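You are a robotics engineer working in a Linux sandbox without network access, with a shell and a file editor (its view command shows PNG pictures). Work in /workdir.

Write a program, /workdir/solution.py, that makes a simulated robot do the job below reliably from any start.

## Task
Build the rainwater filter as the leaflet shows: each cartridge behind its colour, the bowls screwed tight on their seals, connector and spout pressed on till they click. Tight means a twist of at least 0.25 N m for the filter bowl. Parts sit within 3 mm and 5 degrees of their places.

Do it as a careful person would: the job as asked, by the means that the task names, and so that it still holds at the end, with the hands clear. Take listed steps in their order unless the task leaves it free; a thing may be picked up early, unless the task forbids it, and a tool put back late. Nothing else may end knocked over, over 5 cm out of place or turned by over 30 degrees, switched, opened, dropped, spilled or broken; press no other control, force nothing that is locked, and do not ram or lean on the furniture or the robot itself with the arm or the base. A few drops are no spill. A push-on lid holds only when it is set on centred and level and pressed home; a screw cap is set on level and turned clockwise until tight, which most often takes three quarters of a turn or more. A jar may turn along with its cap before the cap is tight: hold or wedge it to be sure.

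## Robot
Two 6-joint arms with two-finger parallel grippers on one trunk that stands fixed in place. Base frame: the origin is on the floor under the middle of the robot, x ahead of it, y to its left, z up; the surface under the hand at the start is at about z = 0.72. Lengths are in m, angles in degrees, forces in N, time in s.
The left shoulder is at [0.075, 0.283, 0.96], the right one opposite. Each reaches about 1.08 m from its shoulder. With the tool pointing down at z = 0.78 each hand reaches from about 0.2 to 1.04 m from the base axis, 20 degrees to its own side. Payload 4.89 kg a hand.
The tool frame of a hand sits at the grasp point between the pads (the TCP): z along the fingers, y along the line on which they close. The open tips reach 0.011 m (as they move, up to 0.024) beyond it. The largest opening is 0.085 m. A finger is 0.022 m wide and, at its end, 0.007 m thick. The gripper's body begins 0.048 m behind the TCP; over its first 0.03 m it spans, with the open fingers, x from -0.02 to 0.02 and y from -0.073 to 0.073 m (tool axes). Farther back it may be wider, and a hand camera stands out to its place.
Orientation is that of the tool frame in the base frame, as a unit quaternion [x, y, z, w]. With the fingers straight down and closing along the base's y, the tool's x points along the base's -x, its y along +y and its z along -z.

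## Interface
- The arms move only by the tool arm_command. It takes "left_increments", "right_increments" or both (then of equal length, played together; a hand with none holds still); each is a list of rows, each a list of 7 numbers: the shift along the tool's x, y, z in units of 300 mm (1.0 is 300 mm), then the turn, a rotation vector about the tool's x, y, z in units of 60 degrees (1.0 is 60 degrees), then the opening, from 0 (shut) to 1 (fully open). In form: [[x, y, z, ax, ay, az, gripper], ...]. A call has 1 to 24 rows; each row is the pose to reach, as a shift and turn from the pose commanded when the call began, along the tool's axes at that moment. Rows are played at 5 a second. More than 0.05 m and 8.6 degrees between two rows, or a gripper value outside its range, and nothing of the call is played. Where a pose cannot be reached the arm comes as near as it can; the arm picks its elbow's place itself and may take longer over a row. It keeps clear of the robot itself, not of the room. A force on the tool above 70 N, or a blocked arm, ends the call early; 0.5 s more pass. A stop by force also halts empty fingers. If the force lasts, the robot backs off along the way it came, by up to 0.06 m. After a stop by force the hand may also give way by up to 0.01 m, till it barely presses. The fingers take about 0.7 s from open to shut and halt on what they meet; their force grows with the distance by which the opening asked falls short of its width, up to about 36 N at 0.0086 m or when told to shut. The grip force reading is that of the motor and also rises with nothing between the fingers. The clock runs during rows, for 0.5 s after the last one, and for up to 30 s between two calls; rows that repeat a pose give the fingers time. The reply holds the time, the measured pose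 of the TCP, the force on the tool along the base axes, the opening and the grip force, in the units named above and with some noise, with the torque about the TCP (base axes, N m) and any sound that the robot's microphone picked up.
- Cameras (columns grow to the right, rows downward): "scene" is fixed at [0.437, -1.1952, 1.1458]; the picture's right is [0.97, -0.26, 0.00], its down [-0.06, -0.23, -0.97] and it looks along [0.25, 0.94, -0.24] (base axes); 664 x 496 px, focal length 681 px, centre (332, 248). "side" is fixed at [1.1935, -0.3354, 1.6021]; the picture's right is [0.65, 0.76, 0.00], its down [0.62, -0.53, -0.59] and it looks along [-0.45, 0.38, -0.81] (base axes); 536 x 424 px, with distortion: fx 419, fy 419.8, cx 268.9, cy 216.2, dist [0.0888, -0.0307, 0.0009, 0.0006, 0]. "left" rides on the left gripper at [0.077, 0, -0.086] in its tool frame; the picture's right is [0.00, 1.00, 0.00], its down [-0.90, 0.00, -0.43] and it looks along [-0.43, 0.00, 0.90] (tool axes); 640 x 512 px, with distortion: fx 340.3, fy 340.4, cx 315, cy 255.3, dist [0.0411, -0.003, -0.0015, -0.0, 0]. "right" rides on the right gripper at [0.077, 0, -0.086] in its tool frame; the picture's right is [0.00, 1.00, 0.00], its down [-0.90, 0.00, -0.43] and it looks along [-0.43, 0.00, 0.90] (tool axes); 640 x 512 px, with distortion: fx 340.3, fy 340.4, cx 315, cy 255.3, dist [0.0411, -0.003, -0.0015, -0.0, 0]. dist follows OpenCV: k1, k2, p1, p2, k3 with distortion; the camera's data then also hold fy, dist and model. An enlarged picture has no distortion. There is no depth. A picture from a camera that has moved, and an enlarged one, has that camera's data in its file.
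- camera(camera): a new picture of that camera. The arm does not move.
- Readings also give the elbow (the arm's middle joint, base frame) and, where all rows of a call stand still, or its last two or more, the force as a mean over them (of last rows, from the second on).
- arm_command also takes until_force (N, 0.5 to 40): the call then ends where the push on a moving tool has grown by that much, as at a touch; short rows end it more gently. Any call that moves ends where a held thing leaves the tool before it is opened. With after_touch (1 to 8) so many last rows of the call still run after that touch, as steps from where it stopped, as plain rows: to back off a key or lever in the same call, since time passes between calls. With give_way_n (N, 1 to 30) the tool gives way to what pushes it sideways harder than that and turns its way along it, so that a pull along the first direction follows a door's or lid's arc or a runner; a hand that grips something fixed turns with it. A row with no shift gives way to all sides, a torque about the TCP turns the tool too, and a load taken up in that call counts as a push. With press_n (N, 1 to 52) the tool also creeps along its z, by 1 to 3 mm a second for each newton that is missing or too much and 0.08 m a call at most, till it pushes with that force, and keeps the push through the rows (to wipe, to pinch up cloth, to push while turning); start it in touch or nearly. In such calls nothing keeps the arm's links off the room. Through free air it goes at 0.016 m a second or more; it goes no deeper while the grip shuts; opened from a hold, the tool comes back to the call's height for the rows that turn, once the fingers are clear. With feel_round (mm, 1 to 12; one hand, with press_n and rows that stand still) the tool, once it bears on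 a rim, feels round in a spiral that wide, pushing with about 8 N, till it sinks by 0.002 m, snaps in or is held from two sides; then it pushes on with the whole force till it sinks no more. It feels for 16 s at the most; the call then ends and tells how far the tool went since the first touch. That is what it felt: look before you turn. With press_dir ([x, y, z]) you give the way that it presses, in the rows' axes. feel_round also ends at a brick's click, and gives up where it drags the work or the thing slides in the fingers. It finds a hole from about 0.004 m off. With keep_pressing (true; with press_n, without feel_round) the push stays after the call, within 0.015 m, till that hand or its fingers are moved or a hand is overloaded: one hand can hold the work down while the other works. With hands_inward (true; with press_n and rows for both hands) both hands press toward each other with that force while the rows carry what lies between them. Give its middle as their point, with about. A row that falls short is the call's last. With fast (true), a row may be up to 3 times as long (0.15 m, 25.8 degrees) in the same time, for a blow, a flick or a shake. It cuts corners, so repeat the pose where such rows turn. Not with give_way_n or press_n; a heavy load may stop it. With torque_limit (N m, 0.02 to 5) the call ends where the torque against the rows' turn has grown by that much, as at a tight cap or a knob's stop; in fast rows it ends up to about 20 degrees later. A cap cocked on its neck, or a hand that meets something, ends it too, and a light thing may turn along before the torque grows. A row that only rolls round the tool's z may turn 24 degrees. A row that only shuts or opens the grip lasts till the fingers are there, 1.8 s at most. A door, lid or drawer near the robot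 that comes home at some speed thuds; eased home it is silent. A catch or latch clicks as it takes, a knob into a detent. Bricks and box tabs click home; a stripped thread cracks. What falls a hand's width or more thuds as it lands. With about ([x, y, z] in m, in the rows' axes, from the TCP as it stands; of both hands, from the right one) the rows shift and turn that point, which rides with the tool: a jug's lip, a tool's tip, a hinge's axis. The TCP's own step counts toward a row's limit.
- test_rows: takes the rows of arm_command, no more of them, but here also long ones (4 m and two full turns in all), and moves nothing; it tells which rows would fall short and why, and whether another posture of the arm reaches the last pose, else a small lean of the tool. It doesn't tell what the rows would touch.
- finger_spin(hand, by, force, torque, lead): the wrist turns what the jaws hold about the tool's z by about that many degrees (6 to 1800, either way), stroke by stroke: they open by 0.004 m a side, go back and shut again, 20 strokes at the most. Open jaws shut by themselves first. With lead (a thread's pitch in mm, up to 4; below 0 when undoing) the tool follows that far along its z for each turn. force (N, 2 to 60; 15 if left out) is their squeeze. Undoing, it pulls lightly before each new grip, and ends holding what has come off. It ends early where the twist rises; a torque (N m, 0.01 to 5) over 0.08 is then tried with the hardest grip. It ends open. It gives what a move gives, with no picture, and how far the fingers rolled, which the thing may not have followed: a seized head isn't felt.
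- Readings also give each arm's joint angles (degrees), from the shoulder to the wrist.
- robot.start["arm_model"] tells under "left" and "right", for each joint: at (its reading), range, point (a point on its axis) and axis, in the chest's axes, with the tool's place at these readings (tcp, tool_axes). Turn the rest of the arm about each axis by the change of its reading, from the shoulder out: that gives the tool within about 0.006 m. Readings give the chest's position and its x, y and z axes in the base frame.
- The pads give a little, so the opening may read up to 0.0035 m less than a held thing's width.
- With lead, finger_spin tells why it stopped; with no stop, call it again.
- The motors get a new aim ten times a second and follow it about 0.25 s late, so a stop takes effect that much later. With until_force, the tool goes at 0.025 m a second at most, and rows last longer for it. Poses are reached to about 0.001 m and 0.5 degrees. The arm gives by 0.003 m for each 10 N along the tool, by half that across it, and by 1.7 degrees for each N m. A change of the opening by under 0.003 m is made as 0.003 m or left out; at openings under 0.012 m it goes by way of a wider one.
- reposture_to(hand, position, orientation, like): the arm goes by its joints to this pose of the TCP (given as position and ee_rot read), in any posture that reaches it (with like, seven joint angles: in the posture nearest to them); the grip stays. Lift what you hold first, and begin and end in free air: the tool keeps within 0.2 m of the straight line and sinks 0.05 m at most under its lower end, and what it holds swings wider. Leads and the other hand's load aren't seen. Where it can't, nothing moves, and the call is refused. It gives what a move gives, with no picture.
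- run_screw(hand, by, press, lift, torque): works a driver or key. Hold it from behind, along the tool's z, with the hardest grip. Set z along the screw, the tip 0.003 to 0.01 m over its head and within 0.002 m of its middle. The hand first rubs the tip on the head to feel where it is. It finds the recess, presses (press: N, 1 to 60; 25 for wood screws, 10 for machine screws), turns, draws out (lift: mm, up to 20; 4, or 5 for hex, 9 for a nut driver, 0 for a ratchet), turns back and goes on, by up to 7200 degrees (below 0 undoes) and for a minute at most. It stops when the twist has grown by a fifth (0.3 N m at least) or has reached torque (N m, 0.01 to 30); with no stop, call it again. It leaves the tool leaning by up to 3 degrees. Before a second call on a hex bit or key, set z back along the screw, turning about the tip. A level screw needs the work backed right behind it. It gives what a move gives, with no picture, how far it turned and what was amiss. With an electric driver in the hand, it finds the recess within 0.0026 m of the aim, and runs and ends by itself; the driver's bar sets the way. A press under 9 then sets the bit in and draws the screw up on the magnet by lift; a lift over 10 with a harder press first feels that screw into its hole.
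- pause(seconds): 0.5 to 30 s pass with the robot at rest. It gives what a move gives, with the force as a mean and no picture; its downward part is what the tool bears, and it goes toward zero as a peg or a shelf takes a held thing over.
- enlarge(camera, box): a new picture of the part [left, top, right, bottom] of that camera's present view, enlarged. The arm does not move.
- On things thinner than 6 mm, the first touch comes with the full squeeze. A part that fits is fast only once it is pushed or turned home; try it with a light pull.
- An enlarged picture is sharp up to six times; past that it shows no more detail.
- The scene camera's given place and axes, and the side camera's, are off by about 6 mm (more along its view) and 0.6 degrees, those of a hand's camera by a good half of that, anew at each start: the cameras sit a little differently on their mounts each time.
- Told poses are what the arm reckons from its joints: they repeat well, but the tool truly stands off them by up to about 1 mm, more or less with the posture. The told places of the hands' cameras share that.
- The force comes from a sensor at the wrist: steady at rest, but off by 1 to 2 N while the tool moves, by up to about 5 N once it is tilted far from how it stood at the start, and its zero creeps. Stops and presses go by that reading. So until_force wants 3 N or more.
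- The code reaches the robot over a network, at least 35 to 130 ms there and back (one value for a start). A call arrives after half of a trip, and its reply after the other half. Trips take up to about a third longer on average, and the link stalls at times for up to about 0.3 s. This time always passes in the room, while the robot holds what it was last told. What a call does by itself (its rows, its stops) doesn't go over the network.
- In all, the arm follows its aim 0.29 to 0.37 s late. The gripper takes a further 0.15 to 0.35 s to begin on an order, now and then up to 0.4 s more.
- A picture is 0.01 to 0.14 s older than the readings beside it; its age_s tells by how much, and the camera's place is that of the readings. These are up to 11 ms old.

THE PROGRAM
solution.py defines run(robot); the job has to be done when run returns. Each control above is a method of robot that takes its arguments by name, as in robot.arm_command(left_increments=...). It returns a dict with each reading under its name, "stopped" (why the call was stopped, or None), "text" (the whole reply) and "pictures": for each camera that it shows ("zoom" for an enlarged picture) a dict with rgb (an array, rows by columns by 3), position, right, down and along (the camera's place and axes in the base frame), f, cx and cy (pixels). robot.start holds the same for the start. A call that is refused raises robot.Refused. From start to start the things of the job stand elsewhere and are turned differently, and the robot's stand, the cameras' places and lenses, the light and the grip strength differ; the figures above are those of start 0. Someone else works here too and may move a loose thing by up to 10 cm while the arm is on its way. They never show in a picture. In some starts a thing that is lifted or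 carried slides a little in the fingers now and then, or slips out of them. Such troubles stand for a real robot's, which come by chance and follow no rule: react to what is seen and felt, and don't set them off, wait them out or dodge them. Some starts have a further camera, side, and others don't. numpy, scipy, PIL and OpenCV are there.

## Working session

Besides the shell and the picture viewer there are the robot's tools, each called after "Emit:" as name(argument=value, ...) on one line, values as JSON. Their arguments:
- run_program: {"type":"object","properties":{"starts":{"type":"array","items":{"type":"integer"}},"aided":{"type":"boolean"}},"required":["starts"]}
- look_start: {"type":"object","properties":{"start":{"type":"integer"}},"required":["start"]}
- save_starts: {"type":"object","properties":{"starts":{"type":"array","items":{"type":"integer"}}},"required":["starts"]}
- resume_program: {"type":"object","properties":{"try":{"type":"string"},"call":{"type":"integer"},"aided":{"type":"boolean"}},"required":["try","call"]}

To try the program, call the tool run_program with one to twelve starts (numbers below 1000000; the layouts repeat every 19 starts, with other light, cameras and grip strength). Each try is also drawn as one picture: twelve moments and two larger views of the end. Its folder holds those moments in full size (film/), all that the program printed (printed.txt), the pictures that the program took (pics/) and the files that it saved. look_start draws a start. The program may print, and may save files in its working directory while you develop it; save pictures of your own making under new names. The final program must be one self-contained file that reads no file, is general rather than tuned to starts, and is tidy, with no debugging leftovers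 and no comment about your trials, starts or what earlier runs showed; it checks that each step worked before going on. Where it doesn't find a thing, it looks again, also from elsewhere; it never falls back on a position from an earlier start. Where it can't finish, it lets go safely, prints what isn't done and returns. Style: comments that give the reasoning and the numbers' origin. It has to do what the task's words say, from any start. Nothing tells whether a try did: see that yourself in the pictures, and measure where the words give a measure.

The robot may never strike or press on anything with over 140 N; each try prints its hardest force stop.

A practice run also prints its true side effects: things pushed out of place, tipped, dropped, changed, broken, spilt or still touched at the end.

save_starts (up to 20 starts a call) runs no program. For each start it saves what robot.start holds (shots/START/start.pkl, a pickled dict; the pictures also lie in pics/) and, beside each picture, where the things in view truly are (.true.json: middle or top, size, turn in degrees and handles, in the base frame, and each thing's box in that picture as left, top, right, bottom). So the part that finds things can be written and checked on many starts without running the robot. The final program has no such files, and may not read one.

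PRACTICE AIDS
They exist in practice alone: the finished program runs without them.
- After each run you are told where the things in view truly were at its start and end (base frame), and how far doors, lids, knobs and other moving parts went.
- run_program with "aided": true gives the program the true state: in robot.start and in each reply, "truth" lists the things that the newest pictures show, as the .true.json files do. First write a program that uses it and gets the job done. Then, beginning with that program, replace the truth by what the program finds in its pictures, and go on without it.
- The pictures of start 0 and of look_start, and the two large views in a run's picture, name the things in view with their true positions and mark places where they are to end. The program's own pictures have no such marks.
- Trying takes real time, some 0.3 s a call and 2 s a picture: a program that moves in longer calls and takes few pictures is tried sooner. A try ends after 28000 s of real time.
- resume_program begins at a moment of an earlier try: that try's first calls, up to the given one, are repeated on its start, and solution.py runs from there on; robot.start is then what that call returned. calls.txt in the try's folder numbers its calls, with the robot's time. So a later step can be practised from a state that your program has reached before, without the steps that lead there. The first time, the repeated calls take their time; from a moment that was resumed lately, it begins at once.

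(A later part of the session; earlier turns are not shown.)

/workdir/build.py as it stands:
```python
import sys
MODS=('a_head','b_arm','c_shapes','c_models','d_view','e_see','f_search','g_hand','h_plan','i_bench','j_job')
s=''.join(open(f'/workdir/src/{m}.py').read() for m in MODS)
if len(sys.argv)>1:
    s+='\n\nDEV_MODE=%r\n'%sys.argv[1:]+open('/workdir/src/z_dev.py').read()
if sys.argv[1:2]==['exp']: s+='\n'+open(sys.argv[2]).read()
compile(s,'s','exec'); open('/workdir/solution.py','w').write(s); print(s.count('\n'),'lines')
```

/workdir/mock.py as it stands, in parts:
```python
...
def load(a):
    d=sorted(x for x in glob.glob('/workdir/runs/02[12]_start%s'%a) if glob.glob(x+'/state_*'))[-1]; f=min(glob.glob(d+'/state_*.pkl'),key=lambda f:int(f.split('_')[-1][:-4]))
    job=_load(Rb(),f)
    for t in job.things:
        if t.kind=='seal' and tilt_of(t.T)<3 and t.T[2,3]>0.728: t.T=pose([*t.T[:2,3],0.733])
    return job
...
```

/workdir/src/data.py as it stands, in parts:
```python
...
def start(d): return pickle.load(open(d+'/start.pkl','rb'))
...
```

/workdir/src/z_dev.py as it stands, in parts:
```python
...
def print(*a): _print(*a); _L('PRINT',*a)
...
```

```bash
cd /workdir; sed -n 1,300p src/j_job.py
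```

```text
# ---------------------------------------------------------------------------------------------
# The job
# ---------------------------------------------------------------------------------------------

# A goal is a pose on a thing or on the table, and the way of getting there. Its two heights are over that pose:
# where the part is let go, and where it comes clear of the neck, peg, cartridge or stub that it goes onto.
Goal = namedtuple("Goal", "T on way release entry")
Plan = namedtuple("Plan", "cost part origin goal hand grip spin")
HOVER, NEAR, RETREAT = 0.1, 0.045, 0.07  # how far back the hand looks twice before it grips, and goes after it lets go
PITCH, THREAD = 3 * MM, 1080  # a bowl sinks 3 mm a turn and meets its seal after three turns
TIGHT = 0.42  # N m: well over the 0.25 that are asked, given a reading that is good to 0.05
PUSHED = ("press", "twist")  # the ways that end with a click
ATTEMPTS = 15  # moves and retries for one part; a spout in a tight spot takes five moves


def on_table(T):
    return Goal(T, None, "set", 0, 0.02)


def strain(arm, poses):
    """What poses (..., k) that follow each other cost: a leaning tool, a rolled wrist and joints near their limits."""
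    slack = arm.slack(poses).min(-1)
    cost = 180 - tilt_of(poses[..., 0, :, :]) + abs(arm.angles(poses[..., 0, :, :])[..., 5]) / 15 + 2 * np.maximum(10 - slack, 0)
    return np.where(slack > 0, cost, np.inf)


class Job(Bench):
    def __init__(self, robot):
        super().__init__(robot)
        self.shunned = []  # tool poses at which something went wrong, so that a new attempt is a different one
        self.crowded = {}  # costs of poses that have been worked out for the move being planned

    def where(self, goal):
        return goal.on.T @ goal.T if goal.on else goal.T

    def resting(self, goal):
        return shifted(self.where(goal), goal.release * EZ)

    # Planning

    def plan(self, part, start, goal, bound=np.inf):
        """The best hand and grip to bring a part from a pose to a goal, if there is one that costs less than the bound."""
        table, end = grips(part.kind), self.where(goal)
        G = np.array([grip.T for grip in table])
        spins = turn(EZ, [0] if part.kind == "spout" else ROUND)
        picks, low, high = start @ G, goal.release, goal.entry + 0.02
        pressed = goal.way in PUSHED
        path = shifted(end, np.c_[[low - 8 * MM * pressed, (low + high) / 2, high]] * EZ)  # the fingers may slide 8 mm under a push
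        if goal.way == "twist":
            path[1:] = start @ turn(EZ, wrap(heading(end[:3, 0]) - heading(start[:3, 0])) * np.array([0.35, 0.7]))
        picks = np.stack([picks, backed(picks, NEAR / 2), backed(picks, NEAR), backed(picks, HOVER), shifted(picks, 0.04 * (goal.way != "twist") * EZ)], -3)
        places = np.stack([(T @ spins)[:, None] @ G for T in path] + [backed((shifted(end, low * EZ) @ spins)[:, None] @ G, RETREAT)], -3)
        best = None
        for hand in self.able():
            whole, room = self.room(hand, part), self.room(hand, part)
            whole.scene = join(room.scene, SHAPES[part.kind].at(start))
            costs = strain(hand.arm, picks) + 1.5 * strain(hand.arm, places) + [grip.cost for grip in table] + 15 * (hand is not self.hand)
            for poses in (picks[..., 0, :, :], places[..., 0, :, :]):
                failures = sum((distance < 0.03) & (angle < 25) for distance, angle in (gap(T, poses) for T in self.shunned))
                costs = costs + np.where(failures < 3, 25 * failures, np.inf)

            def crowding(poses, grip, load, target):
                """The cost of passing close to things, or of not seeing the target."""
                around, opening = (room, grip.width + 2 * MM) if load else (whole, grip.opening)
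                clear = around.clearance(poses[0], opening)[0]
                if clear > 0:
                    clear = min(clear, around.clearance(poses[1:4], opening).min() + MM,
                                room.clearance(poses[0], grip.width)[0],
                                room.clearance(poses[2], grip.width, load if goal.way != "twist" else None)[0] + MM)
                eye = (poses[2] @ hand.mount)[:3, 3]
                hidden = room.scene.cast(eye, unit(target - eye)[None])[0][0] < np.linalg.norm(target - eye) - 0.025
                return 3 * max(0, 6 - clear / MM) + hidden * (60 if load and goal.way in ("slide", "press") else 10) if clear > 0 else np.inf

            for flat in np.argsort(costs, axis=None):
                s, g = divmod(flat, len(table))
                cost, grip = costs[s, g], table[g]
                if cost >= bound:
                    break
                if not sound(part.kind, g, pressed):
                    continue
                ends = {(hand.side, part, grip.opening, bool(load), (poses[:2].round(4) + 0).tobytes()): (poses, grip, load, target)
                        for poses, load, target in ((picks[g], None, picks[g, 0, :3, 3]),
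                                                    (places[s, g], (part.kind, inverse(grip.T)), end[:3, 3]))}
                for key in sorted(ends, key=lambda key: key not in self.crowded):
                    if cost < bound and key not in self.crowded:
                        self.crowded[key] = crowding(*ends[key])
                    cost += self.crowded.get(key, 0)
                if cost < bound:
                    bound, best = cost, Plan(cost, part, start, goal, hand, grip, spins[s])
        return best

    def clearings(self, part, stance, headings):
        """Free places on the table for a part, 0.1 m apart, those nearest to it first."""
        ground, others = np.r_[self.ground, self.starts], self.scene(part)
        edges = ConvexHull(ground[:, :2]).equations
        spots = grid(*(np.arange(low, high, 0.04) for low, high in zip(ground.min(0)[:2], ground.max(0)[:2])), [0])
        poses = (pose(spots)[:, None] @ turn(EZ, headings) @ stance).reshape(-1, 4, 4)
        points, free = part_body(part.kind).centres, np.zeros((0, 4, 4))
        for T in sorted(poses, key=lambda T: np.linalg.norm(T[:3, 3] - part.T[:3, 3])):
            placed, (distance, angle) = carry(T, points), gap(T, free)
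            if (not ((distance < 0.1) & (angle < 20)).any() and (placed[:, :2] @ edges[:, :2].T + edges[:, 2]).max() < 0
                    and others.distances(placed).min() > 0.025):
                free = np.r_[free, T[None]]
                yield on_table(T)

    def waysides(self, part):
        """Where a part can be put in order to take a better hold of it, or to have it out of the way."""
        flat = lambda side, count: itertools.islice(self.clearings(part, lying(part.kind, side), ROUND[::2]), count)
        fallen = tilt_of(part.T) > 45
        if part.kind != "spout":
            return [*itertools.islice(self.clearings(part, raised_by(0), [0]), 16), *flat(1, 72 * fallen)]
        stand = [Goal(pose(0.012 * EZ) @ turn(EZ, angle), self.stand, "slide", 0, 0.018) for angle in ROUND[::2] if self.stand.sure]
        return [*flat(np.sign(part.T[2, 1]), 160), *stand] if fallen else [*flat(1, 60), *flat(-1, 60), *stand]

    def choose(self, kind, goal):
        """The next move toward a goal: straight there if that can be done, else by way of another place."""
        parts = [thing for thing in self.things if thing.kind == kind and thing.seat is None]
        if not any(part.sure for part in parts):
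            self.seek(parts[0])
        parts = [part for part in parts if part.sure]
        self.crowded, best, bound = {}, None, np.inf
        finals = [(0, goal)]  # where the part may be put, each with the cost of what then remains to do
        if goal.way == "twist":
            # Most grips hide the spout's arch from the camera. So it is first stood on its outlet, facing any way
            # from which it can be twisted into place, and is looked at there.
            if gap(parts[0].T, self.where(goal))[0] < goal.entry - 4 * MM:
                self.read_heading(parts[0], goal)
                if best := self.plan(parts[0], parts[0].T, goal):
                    return best
            stops = {angle: goal._replace(T=goal.T @ turn(EZ, angle), way="slide") for angle in range(-120, 121, 20)}
            plans = {angle: self.plan(parts[0], self.resting(stop), goal) for angle, stop in stops.items()}
            finals = sorted(((plan.cost + 15 * bool(angle) + abs(angle) / 4, stops[angle]) for angle, plan in plans.items() if plan), key=lambda final: final[0])

        def cheapest(part, starts, targets, bound):
            """The best move to any of the targets, with the cost of all that follows it."""
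            best = None
            for (remaining, target), start in itertools.product(targets, starts):
                if plan := remaining < bound and self.plan(part, start, target, bound - remaining):
                    best = plan._replace(cost=plan.cost + remaining)
                    bound = best.cost
            return best

        for part in parts:
            if not self.lying_on(part):
                best = cheapest(part, part.poses, finals, best.cost if best else np.inf) or best
        if best:
            return best
        for part in parts:
            if best := self.clear_round(part, self.lying_on(part)):
                return best
            stops, targets = self.waysides(part), finals
            for _ in range(3):  # backward from the goal: by way of one stop, then of two, then of three
                onward = []
                for stop in stops:
                    if second := cheapest(part, [self.resting(stop)], targets[:6], bound):
                        onward.append((second.cost, stop))
                        best = cheapest(part, part.poses, onward[-1:], bound) or best
                        bound = best.cost if best else bound
                if best:
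                    return best
                stops = [stop for stop in stops if not any(stop is other for _, other in onward)]
                targets = sorted(onward, key=lambda target: target[0])
        for part in parts:
            if best := self.clear_round(part, self.neighbours(part)):
                return best
            part.lose()  # perhaps it was seen wrongly
        raise Trouble("no hand can bring it there")

    def neighbours(self, part):
        """The loose parts that may be in the way of a hand at this one, the nearest first."""
        points = carry(part.T, part_body(part.kind).centres)
        distances = {thing: thing.shape.distances(points).min() for thing in self.things[1:]
                     if thing.sure and thing.seat is None and thing is not part and thing.kind not in AIDS}
        return sorted((thing for thing in distances if distances[thing] < 0.06), key=distances.get)

    def lying_on(self, part):
        """The loose parts that would be lifted along with this one."""
        points = carry(part.T, part_body(part.kind).points)
        above = np.concatenate([points + height * EZ for height in (0.006, 0.012, 0.018)])
        return [thing for thing in self.neighbours(part)
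                if thing.shape.distances(above).min() < min(-MM, thing.shape.distances(points - 0.006 * EZ).min())]

    def clear_round(self, part, things):
        """A move that takes one of the things well away from a part."""
        for thing in things:
            for stop in self.waysides(thing):
                far = SHAPES[thing.kind].at(self.where(stop)).distances(part.middle[None]).min() > 0.1
                if plan := far and self.plan(thing, thing.T, stop):
                    return plan

    # Taking and bringing

    def take(self, plan):
        """The part is measured twice on the way in, and must still be there before the fingers shut."""
        part, hand, grip = plan.part, plan.hand, plan.grip
        part.T = plan.origin
        self.travel(hand, backed(part.T @ grip.T, HOVER), grip.opening)
        view = hand.snap()
        self.measure(part, view)
        self.review(view, part)
        hand.line(backed(part.T @ grip.T, NEAR))
        self.measure(part, hand.snap())
        distance, angle = gap(plan.origin, part.T)
        target = part.T @ grip.T
        if distance > 8 * MM or angle > 10 or self.room(hand).clearance(target, grip.opening)[0] < -1.5 * MM:
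            raise Trouble("it lies otherwise than was thought")
        hand.line(backed(target, NEAR - 5 * MM))
        if hand.feel(backed(target, -grip.spare)) and (inverse(hand.measured) @ target)[2, 3] > 2.5 * MM:
            part.lose()
            raise Trouble("the fingers touched something on the way in")
        share, points = agreement(part.shape, self.scene(part), [hand.snap()])
        if points > 20 and share < 0.3:
            part.lose()
            raise Trouble(f"the {part.kind} is not between the fingers")
        hand.grip(0)
        if not -4 * MM < hand.width - grip.width < 3 * MM or hand.width < 3 * MM:
            hand.grip(grip.opening)
            part.lose()
            raise Trouble("the fingers did not close on it")
        # The shutting fingers have centred the part between them.
        off = (inverse(hand.measured) @ target)[1, 3]
        hand.load, hand.hold = part, pose([0, -off, 0]) @ inverse(hand.measured) @ part.T
        part.views = []
        if plan.goal.way != "twist":
            hand.line(shifted(hand.aim, 0.04 * EZ), step=0.015)

    def measure_hold(self, hand, view):
        """A part may have swung between the pads, or slid down along them by their whole length; across them it
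        can't move. Its long sides match however far it has slid, so a long slide has to match clearly better."""
        part, across = hand.load, hand.measured[:3, 1]
        pads = backed(hand.measured, -0.015)
        freedom = twists(pads, (2, 0.3, 2), (0.3, 1.5, 0.3))
        if part.kind == "spout":
            freedom = np.r_[freedom, twists(part.T, (0, 0, 0), (0, 0, 3))]
        fits = [fit(SHAPES[part.kind], shifted(part.T, slide * MM * unit(across * across[2] - EZ)), freedom, self.scene(part), [view], 5 * MM)
                for slide in (0, 7, 14, 21)]
        T, quality, weight = max(fits, key=lambda result: result[1] + 0.14 * (result is fits[0]))
        if weight > 15 and quality > GONE:
            part.T, hand.hold = T, inverse(hand.measured) @ T

    def bring(self, plan):
        """Just over its goal the part is measured together with the base, so that the camera's errors cancel."""
        part, goal, hand = plan.part, plan.goal, plan.hand
        target = lambda height: shifted(self.where(goal) @ plan.spin @ inverse(hand.hold), height * EZ)
        for _ in range(2):
            self.travel(hand, target(goal.entry + 0.02))
            view = hand.snap()
            if goal.on:
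                self.measure(goal.on, view)
            self.measure_hold(hand, view if part.kind not in ("connector", "spout") else hand.snap(part.T[:3, 3] + 0.03 * EZ, 0.05))
            hand.line(target(goal.entry + 0.008))
            if self.lower(hand, goal, target):
                part.T = shifted(self.where(goal) @ plan.spin, goal.release * (goal.way in ("screw", "slide")) * EZ)
                return self.let_go(plan)
            hand.line(target(goal.entry + 0.02), step=0.01)
        self.shunned.append(target(0))
        raise Trouble("it does not go on")

    def read_heading(self, spout, goal):
        """Finds the way that the spout faces on its outlet, from two sides, to about a degree."""
        shape, turns, scores = SHAPES["spout"], turn(EZ, np.arange(-75, 75, 0.5)), 0
        for aside in (-35, 35):
            view = self.look(spout.middle, 0.2, heading(spout.middle) + aside)
            self.measure(self.base, view)
            others, T = self.scene(spout), pose(self.resting(goal)[:3, 3], spin(EZ, heading(spout.T[:3, 0])))
            T = fit(shape[:STEM], T, twists(T, (1.5, 1.5, 0.7), (0, 0, 0)), others, [view], 3 * MM)[0]
            scores = scores + np.array([outlined(shape[STEM + 1:].at(T @ turned), others, view) for turned in turns])
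        spout.T, spout.views = T @ turns[np.argmax(scores)], []

    def twist_home(self, plan):
        """The spout is turned on its stub to face outward. It lags by up to a sixth of the angle, and once it has
        clicked it no longer turns: so after more than a slight twist it is looked at again before it is pressed on."""
        part, hand, end = plan.part, plan.hand, self.where(plan.goal)
        angle = wrap(heading(end[:3, 0]) - heading(plan.origin[:3, 0]))
        hand.settle(paced(pose(part.T[:3, 3]) @ turn(EZ, np.linspace(0, angle, 200)) @ pose(-part.T[:3, 3]) @ hand.aim, 0.01, 3))
        ready = abs(angle) < 6
        part.clicked = ready and self.press_home(hand)
        part.T = end if part.clicked else self.resting(plan.goal)
        self.let_go(plan)
        if ready and not part.clicked:
            self.shunned.append(part.T @ plan.grip.T)
            raise Trouble("it does not click")

    @staticmethod
    def let_go(plan):
        hand = plan.hand
        hand.load = None
        hand.grip(plan.grip.width + 5.2 * MM)  # no wider than needed: inside a seal the finger has the peg at its back
        hand.line(backed(hand.aim, RETREAT), step=0.015)

    def lower(self, hand, goal, target):
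        """Tells whether the part went down to where it is let go."""
        left = lambda: hand.measured[2, 3] - target(0)[2, 3]
        hand.sounds = ""
        if not goal.on:
            hand.feel(target(-0.01))
            return True
        if goal.way in ("drop", "screw"):
```

```bash
cd /workdir; sed -n 301,600p src/j_job.py
```

```text
            # A seal is let go where the inner finger meets the top of the neck, and drops round it.
            hand.feel(target(goal.release - 5 * MM), step=3 * MM)
            return left() < goal.release + 4 * MM
        if not self.slide_on(hand, goal, target, left):
            return False
        if goal.way == "press":
            hand.load.clicked = self.press_home(hand)
            return hand.load.clicked
        if goal.way == "slide":
            hand.press(11, 10)  # enough for the stub's friction, too little for the click
        elif left() > goal.release:
            hand.feel(target(goal.release - 4 * MM))
        return left() < goal.release + 4 * MM

    def slide_on(self, hand, goal, target, left):
        """A hole finds its peg or stub from 1 mm off. If the part stops on the rim it is lifted and tried nearby,
        most of all along the camera's line of sight, where the measurement is least sure."""
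        ahead = unit((hand.aim @ hand.mount)[:3, 2] * [1, 1, 0])
        for forward, aside in sorted(grid(range(-3, 4), (0, -1, 1)), key=lambda steps: np.hypot(*steps * [1, 1.6]))[:15]:
            shift = 1.2 * MM * (forward * ahead + aside * np.cross(EZ, ahead))
            hand.line(shifted(target(goal.entry + 3 * MM), shift), step=5 * MM)
            if hand.feel(shifted(target(goal.entry - 6 * MM), shift), step=2.5 * MM):
                hand.press(7, 6)
            if left() < goal.entry - 4 * MM:
                return True
            hand.line(shifted(hand.aim, (goal.entry + 3 * MM - left()) * EZ), step=5 * MM)
        return False

    @staticmethod
    def press_home(hand):
        """Push fits take up to 24 N. The click tells that one is home; if none is heard, it must stand a pull
        that is harder than the stub's friction."""
        for force in (28, 34, 40):
            hand.press(force, 14)
            if "snap" in hand.sounds or "click" in hand.sounds:
                return True
        return hand.feel(shifted(hand.aim, 8 * MM * EZ), 12, MM)

    # Seeing that a part sits in its place

    def occupant(self, kind, goal):
        """The part that has reached a goal, if any: a seal counts once it is round its peg, a push fit once it has clicked."""
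        for part in self.things:
            if part.kind == kind and part.sure and (part.clicked or goal.way not in PUSHED):
                off = (inverse(self.where(goal)) @ part.T)[:3, 3]
                if np.hypot(*off[:2]) < 0.022 and off[2] < 0.02 if kind == "seal" else (
                        np.hypot(*off[:2]) < 5 * MM and -0.01 < off[2] < goal.release + 4 * MM and tilt_of(part.T) < 6):
                    return part

    def finish(self, part, goal):
        if goal.way == "drop":
            self.settle_seal(part, goal)
        elif part.seat is None and goal.way not in PUSHED:
            self.measure(part, self.look(part.middle, 0.2))
            if self.occupant(part.kind, goal) is not part:
                raise Trouble("it does not sit in its place")
        if part.seat is None:
            part.seat = shifted(goal.T, goal.release * (goal.way == "screw") * EZ)
            self.update(self.base, self.base.T)
        if goal.way == "screw":
            self.screw(part)

    def seal_pose(self, seal, home, view):
        """Seated, or leaning on the neck in any direction? The pose that explains the most red pixels wins."""
        shape, others, red = SHAPES["seal"], self.scene(seal), list(PAINTS).index("red")
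        leaning = [home @ turn(EZ, angle) @ pose([off * MM, 0, high * MM]) @ turn(EY, tilt)
                   for off, high, tilt in ((2, 8, 16), (10, 11, 22)) for angle in ROUND[::3]]
        poses = [fit(shape, T, twists(T, (4, 4, 2), (5, 5, 0)), others, [view], 5 * MM)[0] for T in (home, *leaning)]
        side = np.arange(-48, 49, 1.5)
        points = carry(home, grid(side, side, [8]) * MM)
        seen = likeness(sample(view.colours, view.project(points)), [red]) > 0.4
        drawn = [render(join(shape.at(T), others, view.screen), view.eye, points)[2] == red for T in poses]
        overlaps = [(mask & seen).sum() / max((mask | seen).sum(), 1) for mask in drawn]
        if max(overlaps) < 0.35:
            seal.lose()
            raise Trouble("it is not on its neck")
        return poses[np.argmax(overlaps)]

    def settle_seal(self, seal, goal):
        """A seal has under 1 mm of play on its neck, and often stays leaning on the edge. If it is off centre
        a fingertip pushes its low side in; if it is wedged, one presses its high side down to the neck's top."""
        pressed = False
        for _ in range(6):
            view = self.look(self.where(goal)[:3, 3], 0.2)
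            self.measure(self.base, view)
            home = self.where(goal)
            seal.T = self.seal_pose(seal, home, view)
            off = seal.T[:3, 3] - home[:3, 3]
            if tilt_of(seal.T) < 5 and np.linalg.norm(off) < 3 * MM:
                return
            low = unit((off + 0.05 * seal.T[:3, 2]) * [1, 1, 0])
            pressed = off @ low < 4 * MM and not pressed
            # The shut tips are 14 mm thick, the seal's rim is 30 mm from its middle, the neck's top 16 mm over its seat.
            if pressed:
                self.poke(seal, home[:3, 3] - 0.026 * low + 0.027 * EZ, -0.016 * EZ, low, 12)
            else:
                start = 0.041 + max(off @ low, 0)
                self.poke(seal, home[:3, 3] + start * low + 1.2 * MM * EZ, (0.035 - start) * low, low, 3)
        raise Trouble("it stays leaning on its neck")

    def poke(self, part, start, stroke, facing, force):
        """The shut fingertips go down to a point, and from there along a stroke until they push with the force."""
        options = grid(heading(facing) + np.array([90, -90, 70, -70, 110, -110]), (0, 8, -8, 16, -16))
        poses = backed(pose(start, pointing(*options.T)), tip_reach(0))
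        poses = shifted(poses, 0.011 * abs(np.sin(np.radians(options[:, 1:]))) * EZ)  # leaning, a tip's corner is lower
        choices = []
        for hand in self.able():
            room = self.room(hand, part)
            costs = strain(hand.arm, np.stack([poses, backed(poses, NEAR)], 1)) + abs(abs(wrap(options[:, 0] - heading(facing))) - 90)
            choices += [(cost + 15 * (hand is not self.hand) - 5 * min(clear / MM, 0), hand, T)
                        for cost, T, clear in zip(costs, poses, room.clearance(shifted(poses, 2 * MM * EZ), 0))]
        cost, hand, T = min(choices, key=lambda choice: choice[0])
        if cost == np.inf:
            raise Trouble("no hand can reach it")
        self.travel(hand, backed(T, NEAR), 0)
        hand.feel(T)
        hand.feel(shifted(hand.aim, stroke), force, 1.5 * MM)
        hand.line(shifted(hand.aim, -2 * MM * unit(stroke)))
        hand.line(backed(hand.aim, NEAR))

    # Screwing

    def plan_strokes(self, bowl):
        """The hand and grip that can turn a bowl farthest at a time, where such a stroke begins, and its angle."""
        angles, options = np.arange(0, -720, -6), []
        for hand, lean in itertools.product(self.able(), (0, 8, -8, 16, -16, 24, -24)):
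            grip = grips_at(pose([0, 0, 0.107]), 58, 68, [0], [lean], [9])[0]
            poses = bowl.T @ turn(EZ, angles[:60]) @ grip.T
            free = np.minimum(hand.arm.slack(poses), hand.arm.slack(backed(poses, NEAR))) > 1
            lowest = shifted(poses[free], -PITCH * (THREAD - bowl.turned) / 360 * EZ)
            if free.any():
                free[free] = self.room(hand, bowl).clearance(lowest, grip.opening) > 0
            run = 0
            for i, is_free in enumerate(np.r_[free, free]):
                run = min(run + 1, 56) * is_free
                sweep = 6 * (run - 1)
                options.append((sweep / (1 + abs(lean) / 10) * (1 if hand is self.hand else 0.6), hand, grip, angles[i] + sweep, sweep))
        _, hand, grip, first, sweep = max(options, key=lambda option: option[0])
        if sweep < 30:
            raise Trouble("no hand has room to turn it")
        return hand, grip, first, sweep

    def screw(self, bowl):
        hand, grip, first, sweep = self.plan_strokes(bowl)
        start = lambda: bowl.T @ turn(EZ, first) @ grip.T
        quick = 23 if tilt_of(grip.T) > 179 else 7.5  # only a pure roll may take 24 degrees a row

        def stroke(angle, pace, pitch=PITCH, **options):
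            """Turns the hand clockwise about the bowl's axis, sinking with the thread."""
            angles = np.linspace(0, angle, int(np.ceil(abs(angle) / pace)) + 1)[1:]
            before = hand.aim @ inverse(grip.T)
            poses = before @ pose(-pitch / 360 * angles[:, None] * EZ, spin(EZ, -angles)) @ grip.T
            stopped = hand.play(np.r_[poses, poses[[-1]]], **options)
            done = angle + wrap(-heading((inverse(before) @ hand.measured @ inverse(grip.T))[:3, 0]) - angle)
            done -= 360 * (done > angle + 10)
            if pitch:
                bowl.turned += done
                bowl.seat = shifted(bowl.seat, -pitch * done / 360 * EZ)
                self.update(self.base, self.base.T)
            return stopped, done

        def regrip(back):
            """Gives the torque's reading with the fingers open."""
            hand.grip(grip.opening)
            if back:
                stroke(-back, quick, 0)
            hand.line(start())
            zero = hand.reading("torque")[2]
            hand.grip(0)
            if abs(hand.width - grip.width) > 4 * MM:
                raise Trouble("the fingers did not close on it")
            return zero

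        self.travel(hand, backed(start(), NEAR), grip.opening)
        self.measure(self.base, hand.snap())
        if hand.feel(start()):
            raise Trouble("the fingers touched something on the way in")
        used, snug = 0, False
        regrip(0)
        while not snug:
            if bowl.turned > THREAD + 540:
                raise Trouble("its thread does not bite")
            if used > sweep - 15:
                regrip(used)
                used = 0
            # A stop takes 0.3 s and the twist rises by 0.07 N m a degree, so the last quarter turn is made slowly.
            free = THREAD - 90 - bowl.turned
            angle, pace = (min(sweep - used, free), quick) if free > 10 else (min(sweep - used, 66), 3)
            snug, done = stroke(angle, pace, torque_limit=0.15 if pace == 3 else 0.25)
            used += done
        zero = regrip(used)
        for _ in range(min(20, sweep // 2)):
            stroke(1.5, 1)
            if hand.reading("torque")[2] - zero > TIGHT:
                break
        else:
            raise Trouble("the twist does not rise")
        hand.grip(grip.opening)
        hand.line(backed(hand.aim, NEAR))
        if bowl.turned < THREAD - 180:
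            raise Trouble("it jammed before it reached its seal")

    # The steps

    def put_down(self, plan):
        """A part that is still held goes back to where it came from, or else to any free place."""
        hand, part = plan.hand, plan.part
        for goal in (on_table(plan.origin), *self.waysides(part)):
            spins = turn(EZ, [0] if part.kind == "spout" or goal.T is plan.origin else ROUND)
            tools = self.where(goal) @ spins @ inverse(hand.hold)
            costs = strain(hand.arm, np.stack([tools, shifted(tools, 0.04 * EZ), backed(tools, RETREAT)], 1))
            best = np.argmin(costs)
            if costs[best] < np.inf and self.room(hand).clearance(tools[best], hand.width)[0] > -3 * MM:
                try:
                    return self.bring(plan._replace(goal=goal, spin=spins[best]))
                except Trouble:
                    if not hand.load:
                        raise
        raise Trouble("there is no place to put it down")

    def recover(self, plan):
        """Leaves the hand empty and clear of things."""
        hand = self.hand
        if plan:
            self.shunned.append(plan.origin @ plan.grip.T)
        if hand.load:
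            self.put_down(plan)
        if hand.aim[2, 3] < TABLE + 0.25:
            if hand.opening < hand.width + 3 * MM and hand.width > 3 * MM:
                hand.grip(hand.width + 0.01)
            back = backed(hand.aim, 0.04)
            hand.line(back if hand.arm.slack(back) > 0 else self.room(hand).raised(hand.aim, hand.aim[2, 3] + 0.04), step=0.015)

    def withdraw(self):
        """Whatever is still held is let down until it rests on something; then the hand goes clear."""
        hand = self.hand
        if hand.load:
            hand.feel(shifted(hand.aim, (TABLE - hand.aim[2, 3]) * EZ))
            hand.load = None
            hand.grip(hand.width + 0.01)
            hand.line(backed(hand.aim, NEAR))
        self.park()

    def mount(self, kind, goal):
        plan, self.shunned = None, []
        for _ in range(ATTEMPTS):
            try:
                if not self.hand.load:
                    self.catch_up()
                    if not self.base.sure:
                        self.seek(self.base)
                    if not self.occupant(kind, goal):
                        plan = self.choose(kind, goal)
                        self.take(plan)
                if self.hand.load:
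                    (self.twist_home if plan.goal.way == "twist" else self.bring)(plan)
                    if plan.goal is not goal:
                        self.measure(plan.part, self.look(plan.part.middle, 0.2))
                if part := self.occupant(kind, goal):
                    return self.finish(part, goal)
            except Trouble as trouble:
                print(f"{kind}: {trouble}")
                try:
                    self.recover(plan)
                except Trouble as second:
                    print(f"{kind}: {second}")
        raise Trouble(f"the {kind} could not be fitted")

    def steps(self, colours):
        """The leaflet's steps. Within each the far necks come first, so that no hand leans over what it has just built."""
        def on_base(x, z, way, release, entry):
            return Goal(pose([x * MM, 0, z * MM]), self.base, way, release * MM, entry * MM)

        necks = sorted(zip(NECKS, colours), key=lambda neck: -np.linalg.norm(carry(self.base.T, neck[0] * MM * EX[None])))
        return ([(f"the seal at the {colour} label", "seal", on_base(x, 29.5, "drop", 21, 40)) for x, colour in necks]
                + [(f"the {colour} cartridge", f"{colour} cartridge", on_base(x, 48, "set", 0, 20)) for x, colour in necks]
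                + [(f"the bowl at the {colour} label", "bowl", on_base(x, 35, "screw", 9, 113)) for x, colour in necks]
                + [("the hose connector", "connector", on_base(-PORT, 35, "press", 4, 18)),
                   ("the spout", "spout", on_base(PORT, 35, "twist", 1.5, 18))])


def run(robot):
    job = Job(robot)
    undone = ["the whole filter"]
    try:
        job.survey()
        if not job.base.sure:
            job.seek(job.base)
        steps = job.steps(job.read_labels())
        undone = [name for name, _, _ in steps]
        for name, kind, goal in steps:
            job.mount(kind, goal)
            undone.remove(name)
    except Trouble as trouble:
        print(f"giving up: {trouble}")
    try:
        job.withdraw()
    except Trouble as trouble:
        print(f"the hand stays where it is: {trouble}")
    print("not done: " + ", ".join(undone) if undone else "the filter is built")
```

```bash
cd /workdir; python3 build.py; cp solution.py /tmp/sol_before_tidy.py; awk 'length>120' solution.py | wc -l; awk 'length>130' solution.py | wc -l; awk 'length>140' solution.py | wc -l; cat ed.py; python3 -c "import pyflakes" ; python3 -c "import black"; python3 -c "import ruff"; cat o1.txt o2.txt
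```

```text
1987 lines
92
40
15
def sub(f,a,b):
    f='/workdir/src/'+f+'.py'; s=open(f).read(); assert s.count(a)==1,(f,s.count(a),a); open(f,'w').write(s.replace(a,b))
def cut(f,a,b,new):
    """replace from the start of a up to (not including) b"""
    f='/workdir/src/'+f+'.py'; s=open(f).read(); assert s.count(a)==1,(f,s.count(a),a); i=s.index(a); j=s.index(b,i+1) if b else len(s); open(f,'w').write(s[:i]+new+s[j:])
0 206 base(706.8 -55.2 720.6|h-96.5 t0.0) spout(836.5 -231.5 733.4|h12.1 t94.0)  con:r24(0,0) spo:r311(49,45)>base-20 spo:r123(45,45) spo:r105(35,35) cpu 8Traceback (most recent call last):
  File "<string>", line 1, in <module>
    import pyflakes
ModuleNotFoundError: No module named 'pyflakes'
Traceback (most recent call last):
  File "<string>", line 1, in <module>
    import black
ModuleNotFoundError: No module named 'black'
Traceback (most recent call last):
  File "<string>", line 1, in <module>
    import ruff
ModuleNotFoundError: No module named 'ruff'
```

```bash
cd /workdir; python3 - <<'E'
import pickle,glob
s=pickle.load(open(sorted(glob.glob('shots/*/start.pkl'))[0],'rb'))
print(s['arm_model']['left']['range'])
E
cat src/z_dev.py | head -110
```

```text
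[[-170.0, 170.0], [-95.0, 112.0], [0.0, 0.0], [2.0, 164.0], [-66.0, 273.0], [-170.0, 170.0], [-175.0, 175.0]]
import time,pickle,traceback,json,os,copy,resource
np.set_printoptions(suppress=True,linewidth=170,precision=1)
class _D: n=0; clock=0; log=None; truth=None; cpu=0; job=None; depth=0; rec=[]
def _L(*a):
    _D.log.write('%4d %5.0f '%(_D.n,_D.clock)+' '.join(str(x) for x in a)+'\n'); _D.log.flush()
def _P(T): return 'None' if T is None else '(%.1f %.1f %.1f|h%.1f t%.1f)'%(*(T[:3,3]*1e3),heading(T[:3,0]),tilt_of(T))
_print=print
def print(*a): _print(*a); _L('PRINT',*a)
class _Robot:
    def __init__(s,r): s.r=r; s.start=r.start; s.Refused=r.Refused
    def __getattr__(s,name):
        f=getattr(s.r,name)
        def g(**kw):
            cpu=time.process_time()-_D.cpu
            try: rep=f(**kw)
            except s.Refused as e: _D.n+=1; _L('REFUSED',e); raise
            _D.cpu=time.process_time(); _D.n+=1; _D.clock=rep.get('clock',_D.clock)
            pickle.dump((_D.n,name,kw,{k:({c:{a:b for a,b in p.items() if a!='rgb'} for c,p in v.items()} if k=='pictures' else v) for k,v in rep.items()}),_D.calls); _D.calls.flush()
            if rep.get('truth') is not None: _D.truth=rep['truth']
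            if name=='arm_command':
                side=[k for k in kw if 'increments' in k][0].split('_')[0]; rows=kw[side+'_increments']
                extra=[l for l in rep['text'].split('\n') if not l.startswith(('left','right','chest','clock')) and l.strip()]
                T=pose(rep[side+'_position'],Rotation.from_quat(rep[side+'_ee_rot']).as_matrix())
                _L('   .',side[0],len(rows),{k:v for k,v in kw.items() if 'incr' not in k and k!='press_dir'} or '',_P(T),'w%.1f'%(rep[side+'_width']*1e3),'F',np.array(rep[side+'_ft_force']),'Tz%.2f'%rep[side+'_torque'][2],'cpu%.1f'%cpu if cpu>0.5 else '',' | '.join(extra)[:260].replace('the force on the tool changed by as much as was asked','TOUCH').replace('; the commanded pose is now the measured one',''))
            else: _L('   .',name,kw.get('camera'),'cpu%.1f'%cpu if cpu>0.5 else '')
            return rep
        return g
_NAMES={'filter base':'base','bowl seal':'seal','filter bowl':'bowl','hose connector':'connector','swivel spout':'spout','seal rest':'rest','spout stand':'stand','filter leaflet':'leaflet'}
def _err(kind,T,truth=None):
    truth=truth or _D.truth
    if not truth or T is None: return ''
    P=carry(T,SHAPES[kind].skin(0.004)) if kind not in _err.c else carry(T,_err.c[kind])
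    if kind not in _err.c: _err.c[kind]=SHAPES[kind].skin(0.004)
    Q=_err.c[kind]; c=carry(T,((Q.min(0)+Q.max(0))/2)[None])[0]
    if kind=='connector': c=carry(T,np.array([[0,0,0.0285]]))[0]
    ts=[t for t in truth if _NAMES.get(t['name'],t['name'])==kind]
    if not ts: return 'err ?'
    t=min(ts,key=lambda t:np.linalg.norm(c-t['centre']))
    return 'err %s yaw %.1f tilt %.1f'%((c-t['centre'])*1e3,wrap(heading(T[:3,0])-t['yaw']) if kind in('base','spout','rest') else 0,t['tilt'])
_err.c={}
def _wrap(cls,name,before=None,after=None):
    f=getattr(cls,name)
    def g(self,*a,**k):
        if before: before(self,*a,**k)
        r=f(self,*a,**k)
        if after: after(self,r,*a,**k)
        return r
    setattr(cls,name,g)
def _snapped(h,v,*a): v.n=_D.n; v.truth=_D.truth
_wrap(Hand,'snap',after=_snapped)
def _sh(s): return (s.frames,s.halves,s.forms,s.paints)
_fit=fit
def fit(shape,T,freedom,others,views,tolerance):
    if len(freedom)==6 and abs(np.linalg.norm(freedom[0,:3])-0.004)<1e-6 and tilt_of(T)>1: return _fit(shape,T,freedom,others,views,tolerance)
    r=_fit(shape,T,freedom,others,views,tolerance); kind=([k for k in SHAPES if SHAPES[k] is shape]+['spout' if len(shape)==STEM else 'base'])[0]
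    pickle.dump(dict(n=_D.n,kind=kind,T0=T,freedom=freedom,others=_sh(others),tol=tolerance,r=r,truth=getattr(views[0],'truth',None),
        views=[(v.n,v.side,v.T,v.focal,v.centre,v.dist,_sh(v.screen),_D.job.hands[HANDS.index(v.side)].tint) for v in views]),_D.fits); _D.fits.flush()
    _D.lastfit=r
    return r
_refine=refine
def refine(kind,T,others,views,tol,*a):
    r=_refine(kind,T,others,views,tol,*a); _L('      refine',kind,[v.n for v in views],'rating %.2f'%r[1],'moved',(r[0][:3,3]-T[:3,3])*1e3,_P(r[0]),_err(kind,r[0],views[0].truth)); return r
_wrap(Bench,'find',after=lambda s,r,t,*a,**k:_L('  find',t.kind,r,_P(t.T),_err(t.kind,t.T) if r else ''))
_wrap(Bench,'seek',before=lambda s,t:_L('  seek',t.kind))
_wrap(Bench,'read_labels',after=lambda s,r:_L('labels',r,_P(s.base.T),_err('base',s.base.T)))
_wrap(Job,'measure_hold',before=lambda s,h,v:setattr(_D,'h',h.load.T),after=lambda s,r,h,v:_L('  hold',h.load.kind,'q%.2f w%.0f'%_D.lastfit[1:],'moved',(h.load.T[:3,3]-_D.h[:3,3])*1e3,_P(h.load.T),_err(h.load.kind,h.load.T)))
_wrap(Job,'seal_pose',after=lambda s,r,p,home,v:_L('  sealpose','off',(r[:3,3]-home[:3,3])*1e3,'tilt %.1f'%tilt_of(r),_err('seal',r)))
_wrap(Job,'finish',after=lambda s,r,p,g:_L('  DONE',p.kind,p.turned,_err(p.kind,p.T)))
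_wrap(Job,'read_heading',after=lambda s,r,p,g:_L('  HEADING',_P(p.T),_err('spout',p.T)))
_wrap(Job,'poke',before=lambda s,p,a,b,c,f:_L('  POKE',f))
_wrap(Job,'choose',after=lambda s,p,k,g:_L('PLAN',p.part.kind,_P(p.part.T),p.hand.side,'cost %.0f'%p.cost,'grip',_P(p.grip.T),'way',p.goal.way,'final' if p.goal is g else _P(s.where(p.goal))))
_wrap(Job,'plan_strokes',after=lambda s,r,b:_L('STROKES',r[0].side,'lean %.0f'%(180-tilt_of(r[1].T)),r[2:]))
def _save(job,name):
    j=copy.copy(job); j.hands=[copy.copy(h) for h in job.hands]; j.things=[copy.copy(t) for t in job.things]
    for h in j.hands: h.robot=None; h.reply={k:v for k,v in h.reply.items() if k!='pictures'}; h.load=None
    for t in j.things: t.views=[]
    d=dict(job.__dict__); d.update(hands=[h.__dict__|{'arm':None} for h in j.hands],things=[t.__dict__ for t in j.things],base=None,hand=job.hands.index(job.hand),n=_D.n)
    pickle.dump({k:v for k,v in d.items() if k not in('crowded','robot','stand')},open(name,'wb'))
def _load(robot,name):
    d=pickle.load(open(name,'rb')); now=robot.start; robot.start=pickle.load(open(os.path.dirname(name)+'/start.pkl','rb')); job=Job(robot)
    for h,x in zip(job.hands,d.pop('hands')): h.__dict__.update({k:v for k,v in x.items() if k not in('robot','arm')})
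    for t,x in zip(job.things,d.pop('things')): t.__dict__.update(x)
    job.hand=job.hands[d.pop('hand')]; d.pop('base'); d.pop('stand',0); _D.n=d.pop('n'); job.__dict__.update(d)
    if not len(job.ground): job.ground=np.concatenate([carry(t.T,part_body(t.kind).centres) for t in job.things if t.sure])
    return job
def _step(job,kind,goal):
    _L('==== STEP',kind,'x',goal.T[0,3],'mem',resource.getrusage(0).ru_maxrss//1024); _save(job,'state_%d.pkl'%_D.n)
_wrap(Job,'mount',before=_step)
_wrap(Job,'__init__',after=lambda s,r,*a:setattr(_D,'job',s))
_wrap(Job,'steps',before=lambda s,c:setattr(s,'colours',c))
_run=run
def run(robot):
    _D.log=open('log.txt','w'); _D.fits=open('fits.pkl','wb'); _D.calls=open('calls.pkl','wb'); _D.cpu=time.process_time(); robot=_Robot(robot); t=time.time()
    try:
        if DEV_MODE[0]=='exp':
            experiment(robot)
        elif DEV_MODE[0]=='resume':
            job=_load(robot,DEV_MODE[1]); pickle.dump(robot.start,open('start.pkl','wb'))
            steps=job.steps(job.colours)
            for name,kind,goal in steps[int(DEV_MODE[2]):int(DEV_MODE[3])]: job.mount(kind,goal)
            job.park()
        else:
            pickle.dump(robot.start,open('start.pkl','wb'))
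            if DEV_MODE[0]=='survey':
                job=Job(robot); job.survey(); job.steps(job.read_labels()); job.catch_up(); _save(job,'state_%d.pkl'%_D.n)
                for x in job.things: _L('THING',x.kind,x.sure,_P(x.T),_err(x.kind,x.T,robot.start.get('truth')))
            else: _run(robot)
    except Exception: _L(traceback.format_exc()); _print(traceback.format_exc()[-600:])
    _L('END real %.0f cpu %.0f'%(time.time()-t,time.process_time()))
```

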